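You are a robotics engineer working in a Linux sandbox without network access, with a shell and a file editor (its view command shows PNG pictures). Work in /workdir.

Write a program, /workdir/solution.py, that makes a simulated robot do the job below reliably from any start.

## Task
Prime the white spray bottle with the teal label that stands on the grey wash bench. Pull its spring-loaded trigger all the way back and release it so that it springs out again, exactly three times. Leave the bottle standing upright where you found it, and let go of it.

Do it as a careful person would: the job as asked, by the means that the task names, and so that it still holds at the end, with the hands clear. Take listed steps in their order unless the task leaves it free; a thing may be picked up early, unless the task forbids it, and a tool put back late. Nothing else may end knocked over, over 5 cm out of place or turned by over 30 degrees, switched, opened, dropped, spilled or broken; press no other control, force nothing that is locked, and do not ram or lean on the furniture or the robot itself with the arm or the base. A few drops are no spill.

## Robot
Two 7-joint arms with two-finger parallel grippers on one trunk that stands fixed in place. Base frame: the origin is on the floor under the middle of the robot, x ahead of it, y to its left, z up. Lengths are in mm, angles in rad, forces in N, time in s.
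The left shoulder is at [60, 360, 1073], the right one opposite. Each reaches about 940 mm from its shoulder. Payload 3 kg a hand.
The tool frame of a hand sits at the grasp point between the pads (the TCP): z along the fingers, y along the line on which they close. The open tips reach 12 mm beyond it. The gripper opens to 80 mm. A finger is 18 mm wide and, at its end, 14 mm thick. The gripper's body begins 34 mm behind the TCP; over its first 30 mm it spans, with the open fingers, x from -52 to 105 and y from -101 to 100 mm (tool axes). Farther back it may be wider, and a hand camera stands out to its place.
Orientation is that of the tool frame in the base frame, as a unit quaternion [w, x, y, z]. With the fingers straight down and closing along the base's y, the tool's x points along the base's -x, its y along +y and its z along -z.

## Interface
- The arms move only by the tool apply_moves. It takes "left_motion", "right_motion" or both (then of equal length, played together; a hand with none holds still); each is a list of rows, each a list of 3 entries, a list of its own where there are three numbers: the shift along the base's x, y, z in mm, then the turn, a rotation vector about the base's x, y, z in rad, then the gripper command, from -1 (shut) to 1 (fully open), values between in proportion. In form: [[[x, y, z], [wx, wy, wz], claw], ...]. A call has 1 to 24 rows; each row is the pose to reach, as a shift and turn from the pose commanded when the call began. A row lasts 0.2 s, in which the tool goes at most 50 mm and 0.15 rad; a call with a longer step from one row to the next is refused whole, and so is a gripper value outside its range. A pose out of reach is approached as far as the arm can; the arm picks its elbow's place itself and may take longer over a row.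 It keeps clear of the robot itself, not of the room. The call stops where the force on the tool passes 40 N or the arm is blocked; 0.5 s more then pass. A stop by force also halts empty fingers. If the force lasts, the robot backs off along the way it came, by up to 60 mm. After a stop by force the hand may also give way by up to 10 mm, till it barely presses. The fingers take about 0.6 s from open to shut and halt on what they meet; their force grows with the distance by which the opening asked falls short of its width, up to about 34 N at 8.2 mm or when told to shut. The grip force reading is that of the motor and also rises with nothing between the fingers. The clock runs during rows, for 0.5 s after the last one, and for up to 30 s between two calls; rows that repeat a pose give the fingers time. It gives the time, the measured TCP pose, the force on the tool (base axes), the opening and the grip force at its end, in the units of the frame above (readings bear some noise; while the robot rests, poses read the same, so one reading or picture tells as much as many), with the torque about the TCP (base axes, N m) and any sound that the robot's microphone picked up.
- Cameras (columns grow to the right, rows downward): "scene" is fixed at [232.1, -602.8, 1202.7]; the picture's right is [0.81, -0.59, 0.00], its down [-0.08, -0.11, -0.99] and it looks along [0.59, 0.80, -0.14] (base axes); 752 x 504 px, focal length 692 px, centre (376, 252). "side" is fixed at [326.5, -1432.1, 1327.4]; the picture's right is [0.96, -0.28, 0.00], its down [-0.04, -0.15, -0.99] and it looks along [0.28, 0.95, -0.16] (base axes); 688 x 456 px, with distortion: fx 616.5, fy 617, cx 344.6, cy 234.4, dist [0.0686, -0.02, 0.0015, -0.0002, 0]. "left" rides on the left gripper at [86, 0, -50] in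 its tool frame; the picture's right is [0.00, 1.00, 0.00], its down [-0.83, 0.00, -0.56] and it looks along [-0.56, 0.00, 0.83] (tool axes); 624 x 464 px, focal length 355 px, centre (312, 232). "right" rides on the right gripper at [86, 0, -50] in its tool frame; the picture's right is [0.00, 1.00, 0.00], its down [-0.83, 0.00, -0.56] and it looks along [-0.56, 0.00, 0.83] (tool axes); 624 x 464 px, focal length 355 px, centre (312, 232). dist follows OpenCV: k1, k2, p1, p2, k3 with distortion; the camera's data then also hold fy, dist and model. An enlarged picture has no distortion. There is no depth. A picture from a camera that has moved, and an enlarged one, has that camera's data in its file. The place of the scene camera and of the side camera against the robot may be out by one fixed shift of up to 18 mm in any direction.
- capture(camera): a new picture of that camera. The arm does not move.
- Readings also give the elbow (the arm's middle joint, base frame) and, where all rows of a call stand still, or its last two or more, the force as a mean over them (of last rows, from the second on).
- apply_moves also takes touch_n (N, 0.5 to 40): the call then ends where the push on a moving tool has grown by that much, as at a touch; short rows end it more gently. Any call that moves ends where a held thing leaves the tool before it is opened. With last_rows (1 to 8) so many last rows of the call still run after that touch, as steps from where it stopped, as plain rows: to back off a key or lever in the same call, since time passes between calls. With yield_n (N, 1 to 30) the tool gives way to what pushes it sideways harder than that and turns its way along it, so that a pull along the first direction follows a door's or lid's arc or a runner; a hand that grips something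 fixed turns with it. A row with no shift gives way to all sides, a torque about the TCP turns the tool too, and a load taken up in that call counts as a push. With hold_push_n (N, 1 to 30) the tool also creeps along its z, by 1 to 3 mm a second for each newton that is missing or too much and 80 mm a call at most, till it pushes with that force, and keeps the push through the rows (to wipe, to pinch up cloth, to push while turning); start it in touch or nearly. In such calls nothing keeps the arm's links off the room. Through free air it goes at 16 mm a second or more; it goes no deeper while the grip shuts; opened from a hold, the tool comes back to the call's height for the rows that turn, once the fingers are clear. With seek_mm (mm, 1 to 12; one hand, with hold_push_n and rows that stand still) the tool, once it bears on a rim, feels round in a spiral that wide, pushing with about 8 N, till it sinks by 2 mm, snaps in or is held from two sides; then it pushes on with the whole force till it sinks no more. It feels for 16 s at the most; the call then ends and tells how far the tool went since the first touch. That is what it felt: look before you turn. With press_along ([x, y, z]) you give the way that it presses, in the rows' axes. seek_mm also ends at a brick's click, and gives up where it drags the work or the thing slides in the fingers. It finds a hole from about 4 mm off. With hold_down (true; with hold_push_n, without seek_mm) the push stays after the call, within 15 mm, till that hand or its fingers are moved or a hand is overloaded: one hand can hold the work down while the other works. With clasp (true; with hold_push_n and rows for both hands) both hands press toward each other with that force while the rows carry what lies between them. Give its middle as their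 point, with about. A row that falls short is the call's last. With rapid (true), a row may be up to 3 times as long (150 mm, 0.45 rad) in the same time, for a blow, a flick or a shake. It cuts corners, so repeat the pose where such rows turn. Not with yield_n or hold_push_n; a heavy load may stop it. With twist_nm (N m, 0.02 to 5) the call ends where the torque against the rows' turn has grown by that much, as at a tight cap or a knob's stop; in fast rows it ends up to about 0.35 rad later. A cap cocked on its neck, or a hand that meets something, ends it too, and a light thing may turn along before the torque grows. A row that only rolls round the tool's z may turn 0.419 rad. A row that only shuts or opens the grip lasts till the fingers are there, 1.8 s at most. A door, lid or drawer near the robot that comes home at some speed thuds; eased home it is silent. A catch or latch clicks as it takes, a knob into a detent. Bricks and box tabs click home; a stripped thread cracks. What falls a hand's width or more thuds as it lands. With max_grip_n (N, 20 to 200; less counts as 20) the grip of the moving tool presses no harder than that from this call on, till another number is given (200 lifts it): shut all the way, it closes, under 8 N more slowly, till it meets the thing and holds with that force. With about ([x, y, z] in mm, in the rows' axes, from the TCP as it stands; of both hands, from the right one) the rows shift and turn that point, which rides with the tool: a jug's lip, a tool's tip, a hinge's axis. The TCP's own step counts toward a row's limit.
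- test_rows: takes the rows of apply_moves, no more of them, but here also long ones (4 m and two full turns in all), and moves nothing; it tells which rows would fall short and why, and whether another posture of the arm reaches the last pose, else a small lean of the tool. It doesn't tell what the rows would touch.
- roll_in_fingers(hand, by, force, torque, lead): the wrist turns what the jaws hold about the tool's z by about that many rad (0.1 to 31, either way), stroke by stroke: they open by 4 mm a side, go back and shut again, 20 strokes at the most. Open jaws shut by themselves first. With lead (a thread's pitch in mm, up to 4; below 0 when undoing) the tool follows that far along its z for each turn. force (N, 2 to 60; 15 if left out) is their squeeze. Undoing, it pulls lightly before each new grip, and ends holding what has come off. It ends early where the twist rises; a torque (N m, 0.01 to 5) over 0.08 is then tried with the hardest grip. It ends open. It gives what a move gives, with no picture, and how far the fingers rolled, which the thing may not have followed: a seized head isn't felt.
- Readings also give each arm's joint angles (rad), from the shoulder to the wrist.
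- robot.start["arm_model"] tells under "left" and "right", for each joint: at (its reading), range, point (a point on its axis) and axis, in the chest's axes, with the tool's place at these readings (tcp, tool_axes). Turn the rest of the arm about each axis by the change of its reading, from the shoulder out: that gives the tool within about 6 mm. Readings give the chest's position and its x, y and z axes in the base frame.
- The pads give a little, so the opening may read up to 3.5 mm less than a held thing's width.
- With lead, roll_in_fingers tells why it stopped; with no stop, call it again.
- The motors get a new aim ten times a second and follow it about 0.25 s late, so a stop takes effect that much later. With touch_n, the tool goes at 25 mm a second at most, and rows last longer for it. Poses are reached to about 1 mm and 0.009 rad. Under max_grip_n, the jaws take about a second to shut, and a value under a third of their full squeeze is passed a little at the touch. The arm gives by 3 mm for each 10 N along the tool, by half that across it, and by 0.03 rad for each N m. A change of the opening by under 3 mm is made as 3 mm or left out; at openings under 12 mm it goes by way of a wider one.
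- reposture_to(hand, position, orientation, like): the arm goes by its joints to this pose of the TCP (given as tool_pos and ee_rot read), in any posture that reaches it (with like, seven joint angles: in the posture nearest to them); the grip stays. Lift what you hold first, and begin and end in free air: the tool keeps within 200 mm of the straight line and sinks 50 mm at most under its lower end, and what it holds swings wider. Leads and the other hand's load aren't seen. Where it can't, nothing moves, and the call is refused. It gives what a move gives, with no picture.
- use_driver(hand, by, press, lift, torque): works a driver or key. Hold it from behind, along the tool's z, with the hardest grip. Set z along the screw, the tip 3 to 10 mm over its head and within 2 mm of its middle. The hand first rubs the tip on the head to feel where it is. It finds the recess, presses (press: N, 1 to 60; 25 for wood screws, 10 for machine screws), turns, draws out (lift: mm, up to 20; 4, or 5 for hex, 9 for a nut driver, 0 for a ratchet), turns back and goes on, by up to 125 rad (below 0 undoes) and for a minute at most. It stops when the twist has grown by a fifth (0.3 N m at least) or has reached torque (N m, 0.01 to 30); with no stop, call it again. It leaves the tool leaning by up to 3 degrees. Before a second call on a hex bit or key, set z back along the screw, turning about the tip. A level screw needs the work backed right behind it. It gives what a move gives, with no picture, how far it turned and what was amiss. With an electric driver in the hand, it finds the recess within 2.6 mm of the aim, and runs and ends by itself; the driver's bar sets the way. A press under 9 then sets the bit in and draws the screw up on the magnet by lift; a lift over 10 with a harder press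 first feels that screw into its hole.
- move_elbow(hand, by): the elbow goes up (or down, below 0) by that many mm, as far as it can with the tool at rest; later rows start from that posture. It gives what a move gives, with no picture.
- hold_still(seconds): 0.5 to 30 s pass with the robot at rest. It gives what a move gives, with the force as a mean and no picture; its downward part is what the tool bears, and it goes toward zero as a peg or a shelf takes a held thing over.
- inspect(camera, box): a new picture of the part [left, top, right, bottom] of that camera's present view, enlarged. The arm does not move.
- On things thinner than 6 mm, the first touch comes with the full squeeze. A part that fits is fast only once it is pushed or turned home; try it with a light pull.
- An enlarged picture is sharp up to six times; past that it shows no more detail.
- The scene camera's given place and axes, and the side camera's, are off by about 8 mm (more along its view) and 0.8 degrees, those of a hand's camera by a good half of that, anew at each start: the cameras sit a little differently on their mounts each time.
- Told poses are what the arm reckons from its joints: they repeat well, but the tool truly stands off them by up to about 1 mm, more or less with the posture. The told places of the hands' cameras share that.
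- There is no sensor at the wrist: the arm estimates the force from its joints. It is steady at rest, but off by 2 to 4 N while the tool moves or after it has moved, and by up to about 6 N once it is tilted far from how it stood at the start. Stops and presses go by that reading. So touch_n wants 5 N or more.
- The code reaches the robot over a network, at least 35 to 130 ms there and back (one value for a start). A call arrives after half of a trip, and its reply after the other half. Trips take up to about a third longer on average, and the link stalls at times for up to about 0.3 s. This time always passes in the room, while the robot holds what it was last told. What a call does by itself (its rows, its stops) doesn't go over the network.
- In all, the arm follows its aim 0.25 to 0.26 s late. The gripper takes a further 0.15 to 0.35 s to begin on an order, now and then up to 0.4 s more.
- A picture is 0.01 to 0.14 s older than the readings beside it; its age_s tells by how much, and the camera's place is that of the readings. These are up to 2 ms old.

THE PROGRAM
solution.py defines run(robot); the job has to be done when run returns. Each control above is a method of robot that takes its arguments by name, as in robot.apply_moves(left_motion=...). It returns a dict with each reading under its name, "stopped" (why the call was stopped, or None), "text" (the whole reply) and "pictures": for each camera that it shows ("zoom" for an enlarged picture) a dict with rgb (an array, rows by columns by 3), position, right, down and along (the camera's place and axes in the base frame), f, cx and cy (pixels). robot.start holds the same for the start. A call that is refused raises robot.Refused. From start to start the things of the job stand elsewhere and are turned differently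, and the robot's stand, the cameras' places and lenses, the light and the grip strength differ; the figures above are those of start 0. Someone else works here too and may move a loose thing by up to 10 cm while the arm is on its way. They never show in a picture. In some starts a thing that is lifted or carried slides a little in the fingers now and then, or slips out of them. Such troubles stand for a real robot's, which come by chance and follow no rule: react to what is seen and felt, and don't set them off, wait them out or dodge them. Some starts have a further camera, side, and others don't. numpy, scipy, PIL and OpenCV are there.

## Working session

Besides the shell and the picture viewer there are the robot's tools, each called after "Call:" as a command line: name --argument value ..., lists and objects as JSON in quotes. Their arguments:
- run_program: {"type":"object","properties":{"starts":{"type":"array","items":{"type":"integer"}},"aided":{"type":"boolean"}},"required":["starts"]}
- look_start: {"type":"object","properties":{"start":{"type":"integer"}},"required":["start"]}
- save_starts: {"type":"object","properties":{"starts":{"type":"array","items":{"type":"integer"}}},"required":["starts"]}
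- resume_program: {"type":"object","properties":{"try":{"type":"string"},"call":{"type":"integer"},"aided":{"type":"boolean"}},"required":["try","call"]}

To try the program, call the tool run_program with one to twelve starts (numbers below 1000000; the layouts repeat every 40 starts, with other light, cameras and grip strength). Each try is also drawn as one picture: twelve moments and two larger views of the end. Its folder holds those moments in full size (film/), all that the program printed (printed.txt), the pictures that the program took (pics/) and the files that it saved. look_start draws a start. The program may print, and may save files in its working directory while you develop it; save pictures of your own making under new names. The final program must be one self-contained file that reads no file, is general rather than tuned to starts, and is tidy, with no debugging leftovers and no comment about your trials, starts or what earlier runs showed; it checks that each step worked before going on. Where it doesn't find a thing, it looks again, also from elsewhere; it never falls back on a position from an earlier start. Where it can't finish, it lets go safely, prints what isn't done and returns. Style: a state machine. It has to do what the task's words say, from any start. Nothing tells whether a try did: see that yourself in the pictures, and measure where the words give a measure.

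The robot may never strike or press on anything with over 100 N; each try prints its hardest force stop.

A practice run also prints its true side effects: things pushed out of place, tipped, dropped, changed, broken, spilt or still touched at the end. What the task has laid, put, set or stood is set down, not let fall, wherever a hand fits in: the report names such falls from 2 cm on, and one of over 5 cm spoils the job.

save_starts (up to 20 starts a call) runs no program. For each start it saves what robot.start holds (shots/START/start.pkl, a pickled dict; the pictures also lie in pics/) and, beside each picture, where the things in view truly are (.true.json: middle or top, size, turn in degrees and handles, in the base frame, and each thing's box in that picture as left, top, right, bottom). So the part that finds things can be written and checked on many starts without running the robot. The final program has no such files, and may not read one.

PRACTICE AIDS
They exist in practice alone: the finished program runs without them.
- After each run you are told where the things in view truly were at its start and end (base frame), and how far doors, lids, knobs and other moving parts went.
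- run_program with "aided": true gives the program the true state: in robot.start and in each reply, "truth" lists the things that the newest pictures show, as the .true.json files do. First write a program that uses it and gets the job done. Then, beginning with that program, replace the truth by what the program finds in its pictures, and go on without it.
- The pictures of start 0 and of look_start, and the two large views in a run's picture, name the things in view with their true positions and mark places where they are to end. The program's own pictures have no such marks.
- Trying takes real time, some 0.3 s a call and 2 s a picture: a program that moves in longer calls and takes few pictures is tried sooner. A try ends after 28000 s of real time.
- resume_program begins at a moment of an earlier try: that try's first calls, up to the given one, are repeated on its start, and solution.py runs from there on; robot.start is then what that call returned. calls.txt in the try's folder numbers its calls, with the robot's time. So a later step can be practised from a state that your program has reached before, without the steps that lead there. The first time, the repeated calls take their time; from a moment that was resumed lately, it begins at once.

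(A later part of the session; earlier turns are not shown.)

Call:
run_program --starts '[232,233,234,235,236,237,238,239]'

```text
start 232: the program ran to its end; ended at 53 s after 46 calls; force stops 0; side effects: none; picture: runs/021_start232/film.png
truly, at the start (base frame, mm): spray bottle trigger middle [807.0, 42.0, 1085.0], turned to -0.0 degrees (shut 0.0, open 20.0); spray bottle middle [833.0, 16.0, 995.0], turned -45.0 degrees; washing machine start button middle [543.0, 281.0, 760.0], slid to -0.0 (shut 0.0, open 2.0)
truly, at the end (base frame, mm): spray bottle trigger middle [805.0, 43.0, 1085.0], turned to -0.0 degrees (shut 0.0, open 20.0); spray bottle middle [831.0, 17.0, 995.0], turned -45.0 degrees; nail brush middle [1032.0, 28.0, 877.0], turned -35.0 degrees; washing machine power button middle [469.0, 356.0, 760.0], slid to -0.0 (shut 0.0, open 2.0); washing machine program dial middle [353.0, 459.0, 776.0], turned to -0.0 degrees (shut 0.0, open 315.0)
truly, parts that move: spray bottle trigger turns from 0 (shut) to 20 (open) degrees: -0 at the start, -0 to 20 on the way, -0 at the end; washing machine start button slides from 0 (shut) to 2 (open) mm: -0 at the start, -0 to -0 on the way, -0 at the end; washing machine power button slides from 0 (shut) to 2 (open) mm: -0 at the start, -0 to -0 on the way, -0 at the end; washing machine program dial turns from 0 (shut) to 315 (open) degrees: -0 at the start, -0 to -0 on the way, -0 at the end
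Pull 1: jaws at 53.7 mm
Pull 2: jaws at 53.7 mm
Pull 3: jaws at 53.9 mm
Done: 3 pulls; the bottle stands free, 2 mm from where it stood.

start 233: the program ran to its end; ended at 55 s after 46 calls; force stops 0; side effects: none; picture: runs/021_start233/film.png
truly, at the start (base frame, mm): spray bottle trigger middle [842.0, -64.0, 1085.0], turned to -0.0 degrees (shut 0.0, open 20.0); washing machine start button middle [578.0, 175.0, 760.0], slid to -0.0 (shut 0.0, open 2.0); spray bottle middle [868.0, -90.0, 995.0], turned -45.0 degrees; washing machine power button middle [504.0, 249.0, 760.0], slid to -0.0 (shut 0.0, open 2.0)
truly, at the end (base frame, mm): spray bottle trigger middle [839.0, -61.0, 1085.0], turned to -0.0 degrees (shut 0.0, open 20.0); spray bottle middle [865.0, -87.0, 995.0], turned -45.0 degrees; nail brush middle [1068.0, -78.0, 877.0], turned -35.0 degrees; hand towel middle [587.0, 545.0, 861.0], its own corners [[343.0, 489.0, 853.0], [349.0, 484.0, 859.0], [351.0, 479.0, 864.0], [359.0, 496.0, 870.0]], 26% lying open; washing machine program dial middle [389.0, 353.0, 776.0], turned to -0.0 degrees (shut 0.0, open 315.0)
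truly, parts that move: spray bottle trigger turns from 0 (shut) to 20 (open) degrees: -0 at the start, -0 to 20 on the way, -0 at the end; washing machine start button slides from 0 (shut) to 2 (open) mm: -0 at the start, -0 to -0 on the way, -0 at the end; washing machine power button slides from 0 (shut) to 2 (open) mm: -0 at the start, -0 to -0 on the way, -0 at the end; washing machine program dial turns from 0 (shut) to 315 (open) degrees: -0 at the start, -0 to -0 on the way, -0 at the end
Pull 1: jaws at 53.7 mm
Pull 2: jaws at 53.7 mm
Pull 3: jaws at 53.4 mm
Done: 3 pulls; the bottle stands free, 4 mm from where it stood.

start 234: the program ran to its end; ended at 52 s after 46 calls; force stops 0; side effects: none; picture: runs/021_start234/film.png
truly, at the start (base frame, mm): spray bottle trigger middle [877.0, -29.0, 1085.0], turned to -0.0 degrees (shut 0.0, open 20.0); washing machine start button middle [614.0, 211.0, 760.0], slid to -0.0 (shut 0.0, open 2.0); washing machine power button middle [539.0, 285.0, 760.0], slid to -0.0 (shut 0.0, open 2.0)
truly, at the end (base frame, mm): spray bottle trigger middle [875.0, -27.0, 1085.0], turned to -0.0 degrees (shut 0.0, open 20.0); spray bottle middle [901.0, -53.0, 995.0], turned -45.0 degrees; nail brush middle [1103.0, -42.0, 877.0], turned -35.0 degrees; washing machine program dial middle [424.0, 389.0, 776.0], turned to -0.0 degrees (shut 0.0, open 315.0); hand towel middle [623.0, 580.0, 861.0], its own corners [[378.0, 525.0, 853.0], [385.0, 519.0, 859.0], [386.0, 514.0, 864.0], [394.0, 532.0, 870.0]], 26% lying open
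truly, parts that move: spray bottle trigger turns from 0 (shut) to 20 (open) degrees: -0 at the start, -0 to 20 on the way, -0 at the end; washing machine start button slides from 0 (shut) to 2 (open) mm: -0 at the start, -0 to -0 on the way, -0 at the end; washing machine power button slides from 0 (shut) to 2 (open) mm: -0 at the start, -0 to -0 on the way, -0 at the end; washing machine program dial turns from 0 (shut) to 315 (open) degrees: -0 at the start, -0 to -0 on the way, -0 at the end
Pull 1: jaws at 53.9 mm
Pull 2: jaws at 53.5 mm
Pull 3: jaws at 53.9 mm
Done: 3 pulls; the bottle stands free, 4 mm from where it stood.

start 235: the program ran to its end; ended at 55 s after 46 calls; force stops 0; side effects: none; picture: runs/021_start235/film.png
truly, at the start (base frame, mm): spray bottle trigger middle [807.0, 42.0, 1085.0], turned to -0.0 degrees (shut 0.0, open 20.0); washing machine start button middle [543.0, 281.0, 760.0], slid to -0.0 (shut 0.0, open 2.0); washing machine power button middle [469.0, 356.0, 760.0], slid to -0.0 (shut 0.0, open 2.0); spray bottle middle [833.0, 16.0, 995.0], turned -45.0 degrees; washing machine program dial middle [353.0, 459.0, 776.0], turned to -0.0 degrees (shut 0.0, open 315.0); hand towel middle [552.0, 651.0, 861.0], its own corners [[307.0, 595.0, 853.0], [314.0, 590.0, 859.0], [315.0, 585.0, 864.0], [323.0, 603.0, 870.0]], 26% lying open
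truly, at the end (base frame, mm): spray bottle trigger middle [803.0, 45.0, 1085.0], turned to -0.0 degrees (shut 0.0, open 20.0); spray bottle middle [829.0, 19.0, 995.0], turned -45.0 degrees; nail brush middle [1032.0, 28.0, 877.0], turned -35.0 degrees; washing machine power button middle [469.0, 356.0, 760.0], slid to -0.0 (shut 0.0, open 2.0); washing machine program dial middle [353.0, 459.0, 776.0], turned to -0.0 degrees (shut 0.0, open 315.0)
truly, parts that move: spray bottle trigger turns from 0 (shut) to 20 (open) degrees: -0 at the start, -0 to 20 on the way, -0 at the end; washing machine start button slides from 0 (shut) to 2 (open) mm: -0 at the start, -0 to -0 on the way, -0 at the end; washing machine power button slides from 0 (shut) to 2 (open) mm: -0 at the start, -0 to -0 on the way, -0 at the end; washing machine program dial turns from 0 (shut) to 315 (open) degrees: -0 at the start, -0 to -0 on the way, -0 at the end
Pull 1: jaws at 53.5 mm
Pull 2: jaws at 53.5 mm
Pull 3: jaws at 53.5 mm
Done: 3 pulls; the bottle stands free, 6 mm from where it stood.

start 236: the program ran to its end; ended at 53 s after 46 calls; force stops 0; side effects: none; picture: runs/021_start236/film.png
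truly, at the start (base frame, mm): spray bottle trigger middle [807.0, -29.0, 1085.0], turned to -0.0 degrees (shut 0.0, open 20.0); washing machine start button middle [543.0, 211.0, 760.0], slid to -0.0 (shut 0.0, open 2.0); washing machine power button middle [469.0, 285.0, 760.0], slid to -0.0 (shut 0.0, open 2.0); spray bottle middle [833.0, -55.0, 995.0], turned -45.0 degrees
truly, at the end (base frame, mm): spray bottle trigger middle [801.0, -25.0, 1085.0], turned to -0.0 degrees (shut 0.0, open 20.0); spray bottle middle [827.0, -51.0, 995.0], turned -45.0 degrees; nail brush middle [1032.0, -42.0, 877.0], turned -35.0 degrees; hand towel middle [552.0, 580.0, 861.0], its own corners [[307.0, 525.0, 853.0], [314.0, 519.0, 859.0], [315.0, 514.0, 864.0], [323.0, 532.0, 870.0]], 26% lying open; washing machine program dial middle [353.0, 389.0, 776.0], turned to -0.0 degrees (shut 0.0, open 315.0); washing machine power button middle [469.0, 285.0, 760.0], slid to -0.0 (shut 0.0, open 2.0)
truly, parts that move: spray bottle trigger turns from 0 (shut) to 20 (open) degrees: -0 at the start, -0 to 20 on the way, -0 at the end; washing machine start button slides from 0 (shut) to 2 (open) mm: -0 at the start, -0 to -0 on the way, -0 at the end; washing machine power button slides from 0 (shut) to 2 (open) mm: -0 at the start, -0 to -0 on the way, -0 at the end; washing machine program dial turns from 0 (shut) to 315 (open) degrees: -0 at the start, -0 to -0 on the way, -0 at the end
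Pull 1: jaws at 53.4 mm
Pull 2: jaws at 53.7 mm
Pull 3: jaws at 53.4 mm
Done: 3 pulls; the bottle stands free, 8 mm from where it stood.

start 237: the program ran to its end; ended at 49 s after 44 calls; force stops 0; side effects: none; picture: runs/021_start237/film.png
truly, at the start (base frame, mm): spray bottle trigger middle [842.0, -64.0, 1085.0], turned to -0.0 degrees (shut 0.0, open 20.0); spray bottle middle [868.0, -90.0, 995.0], turned -45.0 degrees; washing machine start button middle [578.0, 175.0, 760.0], slid to -0.0 (shut 0.0, open 2.0); washing machine power button middle [504.0, 249.0, 760.0], slid to -0.0 (shut 0.0, open 2.0); hand towel middle [587.0, 545.0, 861.0], its own corners [[343.0, 489.0, 853.0], [349.0, 484.0, 859.0], [351.0, 479.0, 864.0], [359.0, 496.0, 870.0]], 26% lying open
truly, at the end (base frame, mm): spray bottle trigger middle [840.0, -63.0, 1085.0], turned to -0.0 degrees (shut 0.0, open 20.0); spray bottle middle [866.0, -89.0, 995.0], turned -45.0 degrees; nail brush middle [1068.0, -78.0, 877.0], turned -35.0 degrees; hand towel middle [587.0, 545.0, 861.0], its own corners [[343.0, 489.0, 853.0], [349.0, 484.0, 859.0], [351.0, 479.0, 864.0], [359.0, 496.0, 870.0]], 26% lying open; washing machine program dial middle [389.0, 353.0, 776.0], turned to -0.0 degrees (shut 0.0, open 315.0)
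truly, parts that move: spray bottle trigger turns from 0 (shut) to 20 (open) degrees: -0 at the start, -0 to 20 on the way, -0 at the end; washing machine start button slides from 0 (shut) to 2 (open) mm: -0 at the start, -0 to -0 on the way, -0 at the end; washing machine power button slides from 0 (shut) to 2 (open) mm: -0 at the start, -0 to -0 on the way, -0 at the end; washing machine program dial turns from 0 (shut) to 315 (open) degrees: -0 at the start, -0 to -0 on the way, -0 at the end
Pull 1: jaws at 53.6 mm
Pull 2: jaws at 53.3 mm
Pull 3: jaws at 53.6 mm
Done: 3 pulls; the bottle stands free, 2 mm from where it stood.

start 238: the program ran to its end; ended at 52 s after 46 calls; force stops 0; side effects: none; picture: runs/021_start238/film.png
truly, at the start (base frame, mm): spray bottle trigger middle [877.0, -29.0, 1085.0], turned to -0.0 degrees (shut 0.0, open 20.0); washing machine start button middle [614.0, 211.0, 760.0], slid to -0.0 (shut 0.0, open 2.0); washing machine power button middle [539.0, 285.0, 760.0], slid to -0.0 (shut 0.0, open 2.0); spray bottle middle [903.0, -55.0, 995.0], turned -45.0 degrees; washing machine program dial middle [424.0, 389.0, 776.0], turned to -0.0 degrees (shut 0.0, open 315.0)
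truly, at the end (base frame, mm): spray bottle trigger middle [873.0, -25.0, 1085.0], turned to -0.0 degrees (shut 0.0, open 20.0); spray bottle middle [899.0, -51.0, 995.0], turned -45.0 degrees; nail brush middle [1103.0, -42.0, 877.0], turned -35.0 degrees; washing machine program dial middle [424.0, 389.0, 776.0], turned to -0.0 degrees (shut 0.0, open 315.0); hand towel middle [622.0, 580.0, 861.0], its own corners [[378.0, 525.0, 853.0], [385.0, 519.0, 859.0], [386.0, 514.0, 864.0], [394.0, 532.0, 870.0]], 26% lying open
truly, parts that move: spray bottle trigger turns from 0 (shut) to 20 (open) degrees: -0 at the start, -0 to 20 on the way, -0 at the end; washing machine start button slides from 0 (shut) to 2 (open) mm: -0 at the start, -0 to -0 on the way, -0 at the end; washing machine power button slides from 0 (shut) to 2 (open) mm: -0 at the start, -0 to -0 on the way, -0 at the end; washing machine program dial turns from 0 (shut) to 315 (open) degrees: -0 at the start, -0 to -0 on the way, -0 at the end
Pull 1: jaws at 53.8 mm
Pull 2: jaws at 53.8 mm
Pull 3: jaws at 53.4 mm
Done: 3 pulls; the bottle stands free, 6 mm from where it stood.

start 239: the program ran to its end; ended at 57 s after 50 calls; force stops 0; side effects: none; picture: runs/021_start239/film.png
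truly, at the start (base frame, mm): spray bottle trigger middle [877.0, -29.0, 1085.0], turned to -0.0 degrees (shut 0.0, open 20.0); washing machine power button middle [539.0, 285.0, 760.0], slid to -0.0 (shut 0.0, open 2.0); washing machine start button middle [614.0, 211.0, 760.0], slid to -0.0 (shut 0.0, open 2.0); washing machine program dial middle [424.0, 389.0, 776.0], turned to -0.0 degrees (shut 0.0, open 315.0); hand towel middle [623.0, 580.0, 861.0], its own corners [[378.0, 525.0, 853.0], [385.0, 519.0, 859.0], [386.0, 514.0, 864.0], [394.0, 532.0, 870.0]], 26% lying open
truly, at the end (base frame, mm): spray bottle trigger middle [873.0, -26.0, 1085.0], turned to -0.0 degrees (shut 0.0, open 20.0); spray bottle middle [899.0, -52.0, 995.0], turned -45.0 degrees; nail brush middle [1103.0, -42.0, 877.0], turned -35.0 degrees; washing machine program dial middle [424.0, 389.0, 776.0], turned to -0.0 degrees (shut 0.0, open 315.0); hand towel middle [623.0, 580.0, 861.0], its own corners [[378.0, 525.0, 853.0], [385.0, 519.0, 859.0], [386.0, 514.0, 864.0], [394.0, 532.0, 870.0]], 26% lying open
truly, parts that move: spray bottle trigger turns from 0 (shut) to 20 (open) degrees: -0 at the start, -0 to 20 on the way, -0 at the end; washing machine power button slides from 0 (shut) to 2 (open) mm: -0 at the start, -0 to -0 on the way, -0 at the end; washing machine start button slides from 0 (shut) to 2 (open) mm: -0 at the start, -0 to -0 on the way, -0 at the end; washing machine program dial turns from 0 (shut) to 315 (open) degrees: -0 at the start, -0 to -0 on the way, -0 at the end
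Pull 1: jaws at 53.4 mm
Pull 2: jaws at 53.7 mm
Pull 3: jaws at 53.7 mm
Done: 3 pulls; the bottle stands free, 6 mm from where it stood.
```

```bash
cd /workdir && md5sum solution.py runs/018_start200/solution.py runs/021_start239/solution.py && grep -nE "open\(|pickle|truth|import os" solution.py; grep -L "^Done: 3 pulls" runs/01[89]_*/printed.txt runs/02[01]_*/printed.txt; grep -l -E "Setback|Not " runs/01[89]_*/printed.txt runs/02[01]_*/printed.txt; python3 - <<'EOF'
import glob,cv2,numpy as np
rows=[]
for s in range(230,240):
    fs=sorted(glob.glob('/workdir/runs/02[01]_start%d/pics/*_right.png'%s))[6:-2]
    t=[]
    for f in fs:
        im=cv2.imread(f); h,w=im.shape[:2]; c=im[int(h*.6):,int(w*.15):int(w*.85)].astype(float)
        t.append(cv2.copyMakeBorder(cv2.resize(np.clip(c*130/np.percentile(c,70),0,255).astype(np.uint8),(126,62),interpolation=cv2.INTER_AREA),1,1,1,1,0))
    r=np.hstack(t); r=np.pad(r,((0,0),(0,1280-r.shape[1]),(0,0))) if r.shape[1]<1280 else r[:,:1280]
    cv2.putText(r,str(s),(2,12),0,.45,(0,255,255),1); rows.append(r)
cv2.imwrite('/workdir/dev/last10.png',np.vstack(rows))
EOF
```

```text
f97ffd09984f3907119b64dbc082ff8f  solution.py
f97ffd09984f3907119b64dbc082ff8f  runs/018_start200/solution.py
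f97ffd09984f3907119b64dbc082ff8f  runs/021_start239/solution.py
```

View /workdir/dev/last10.png

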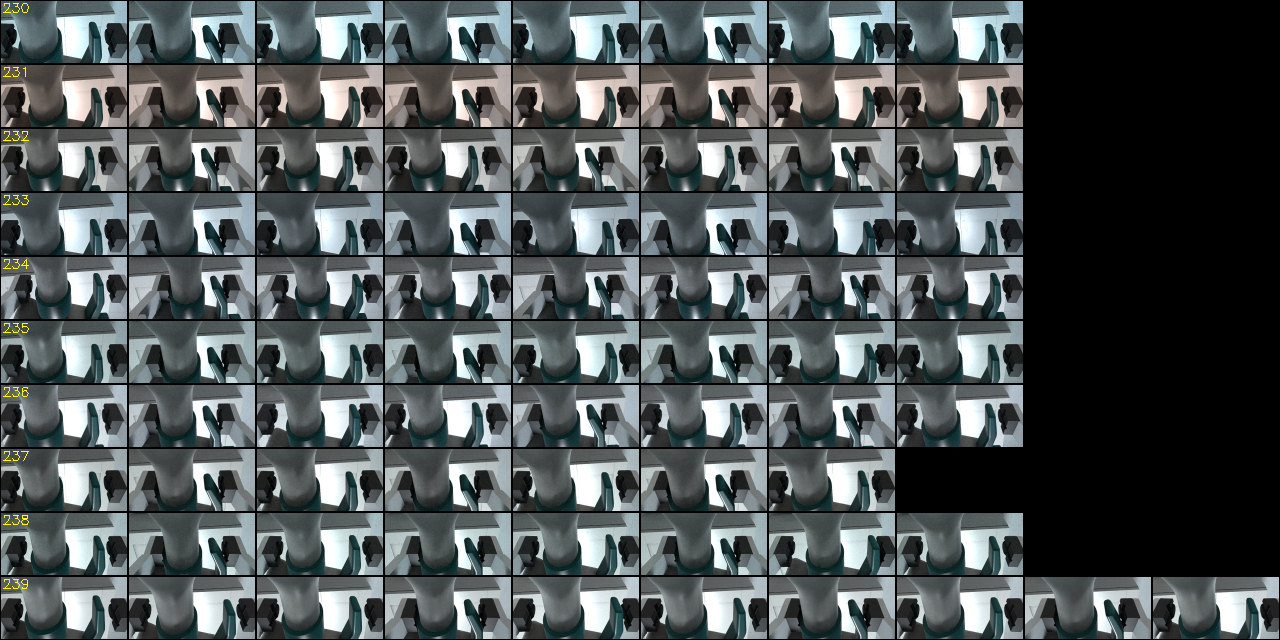

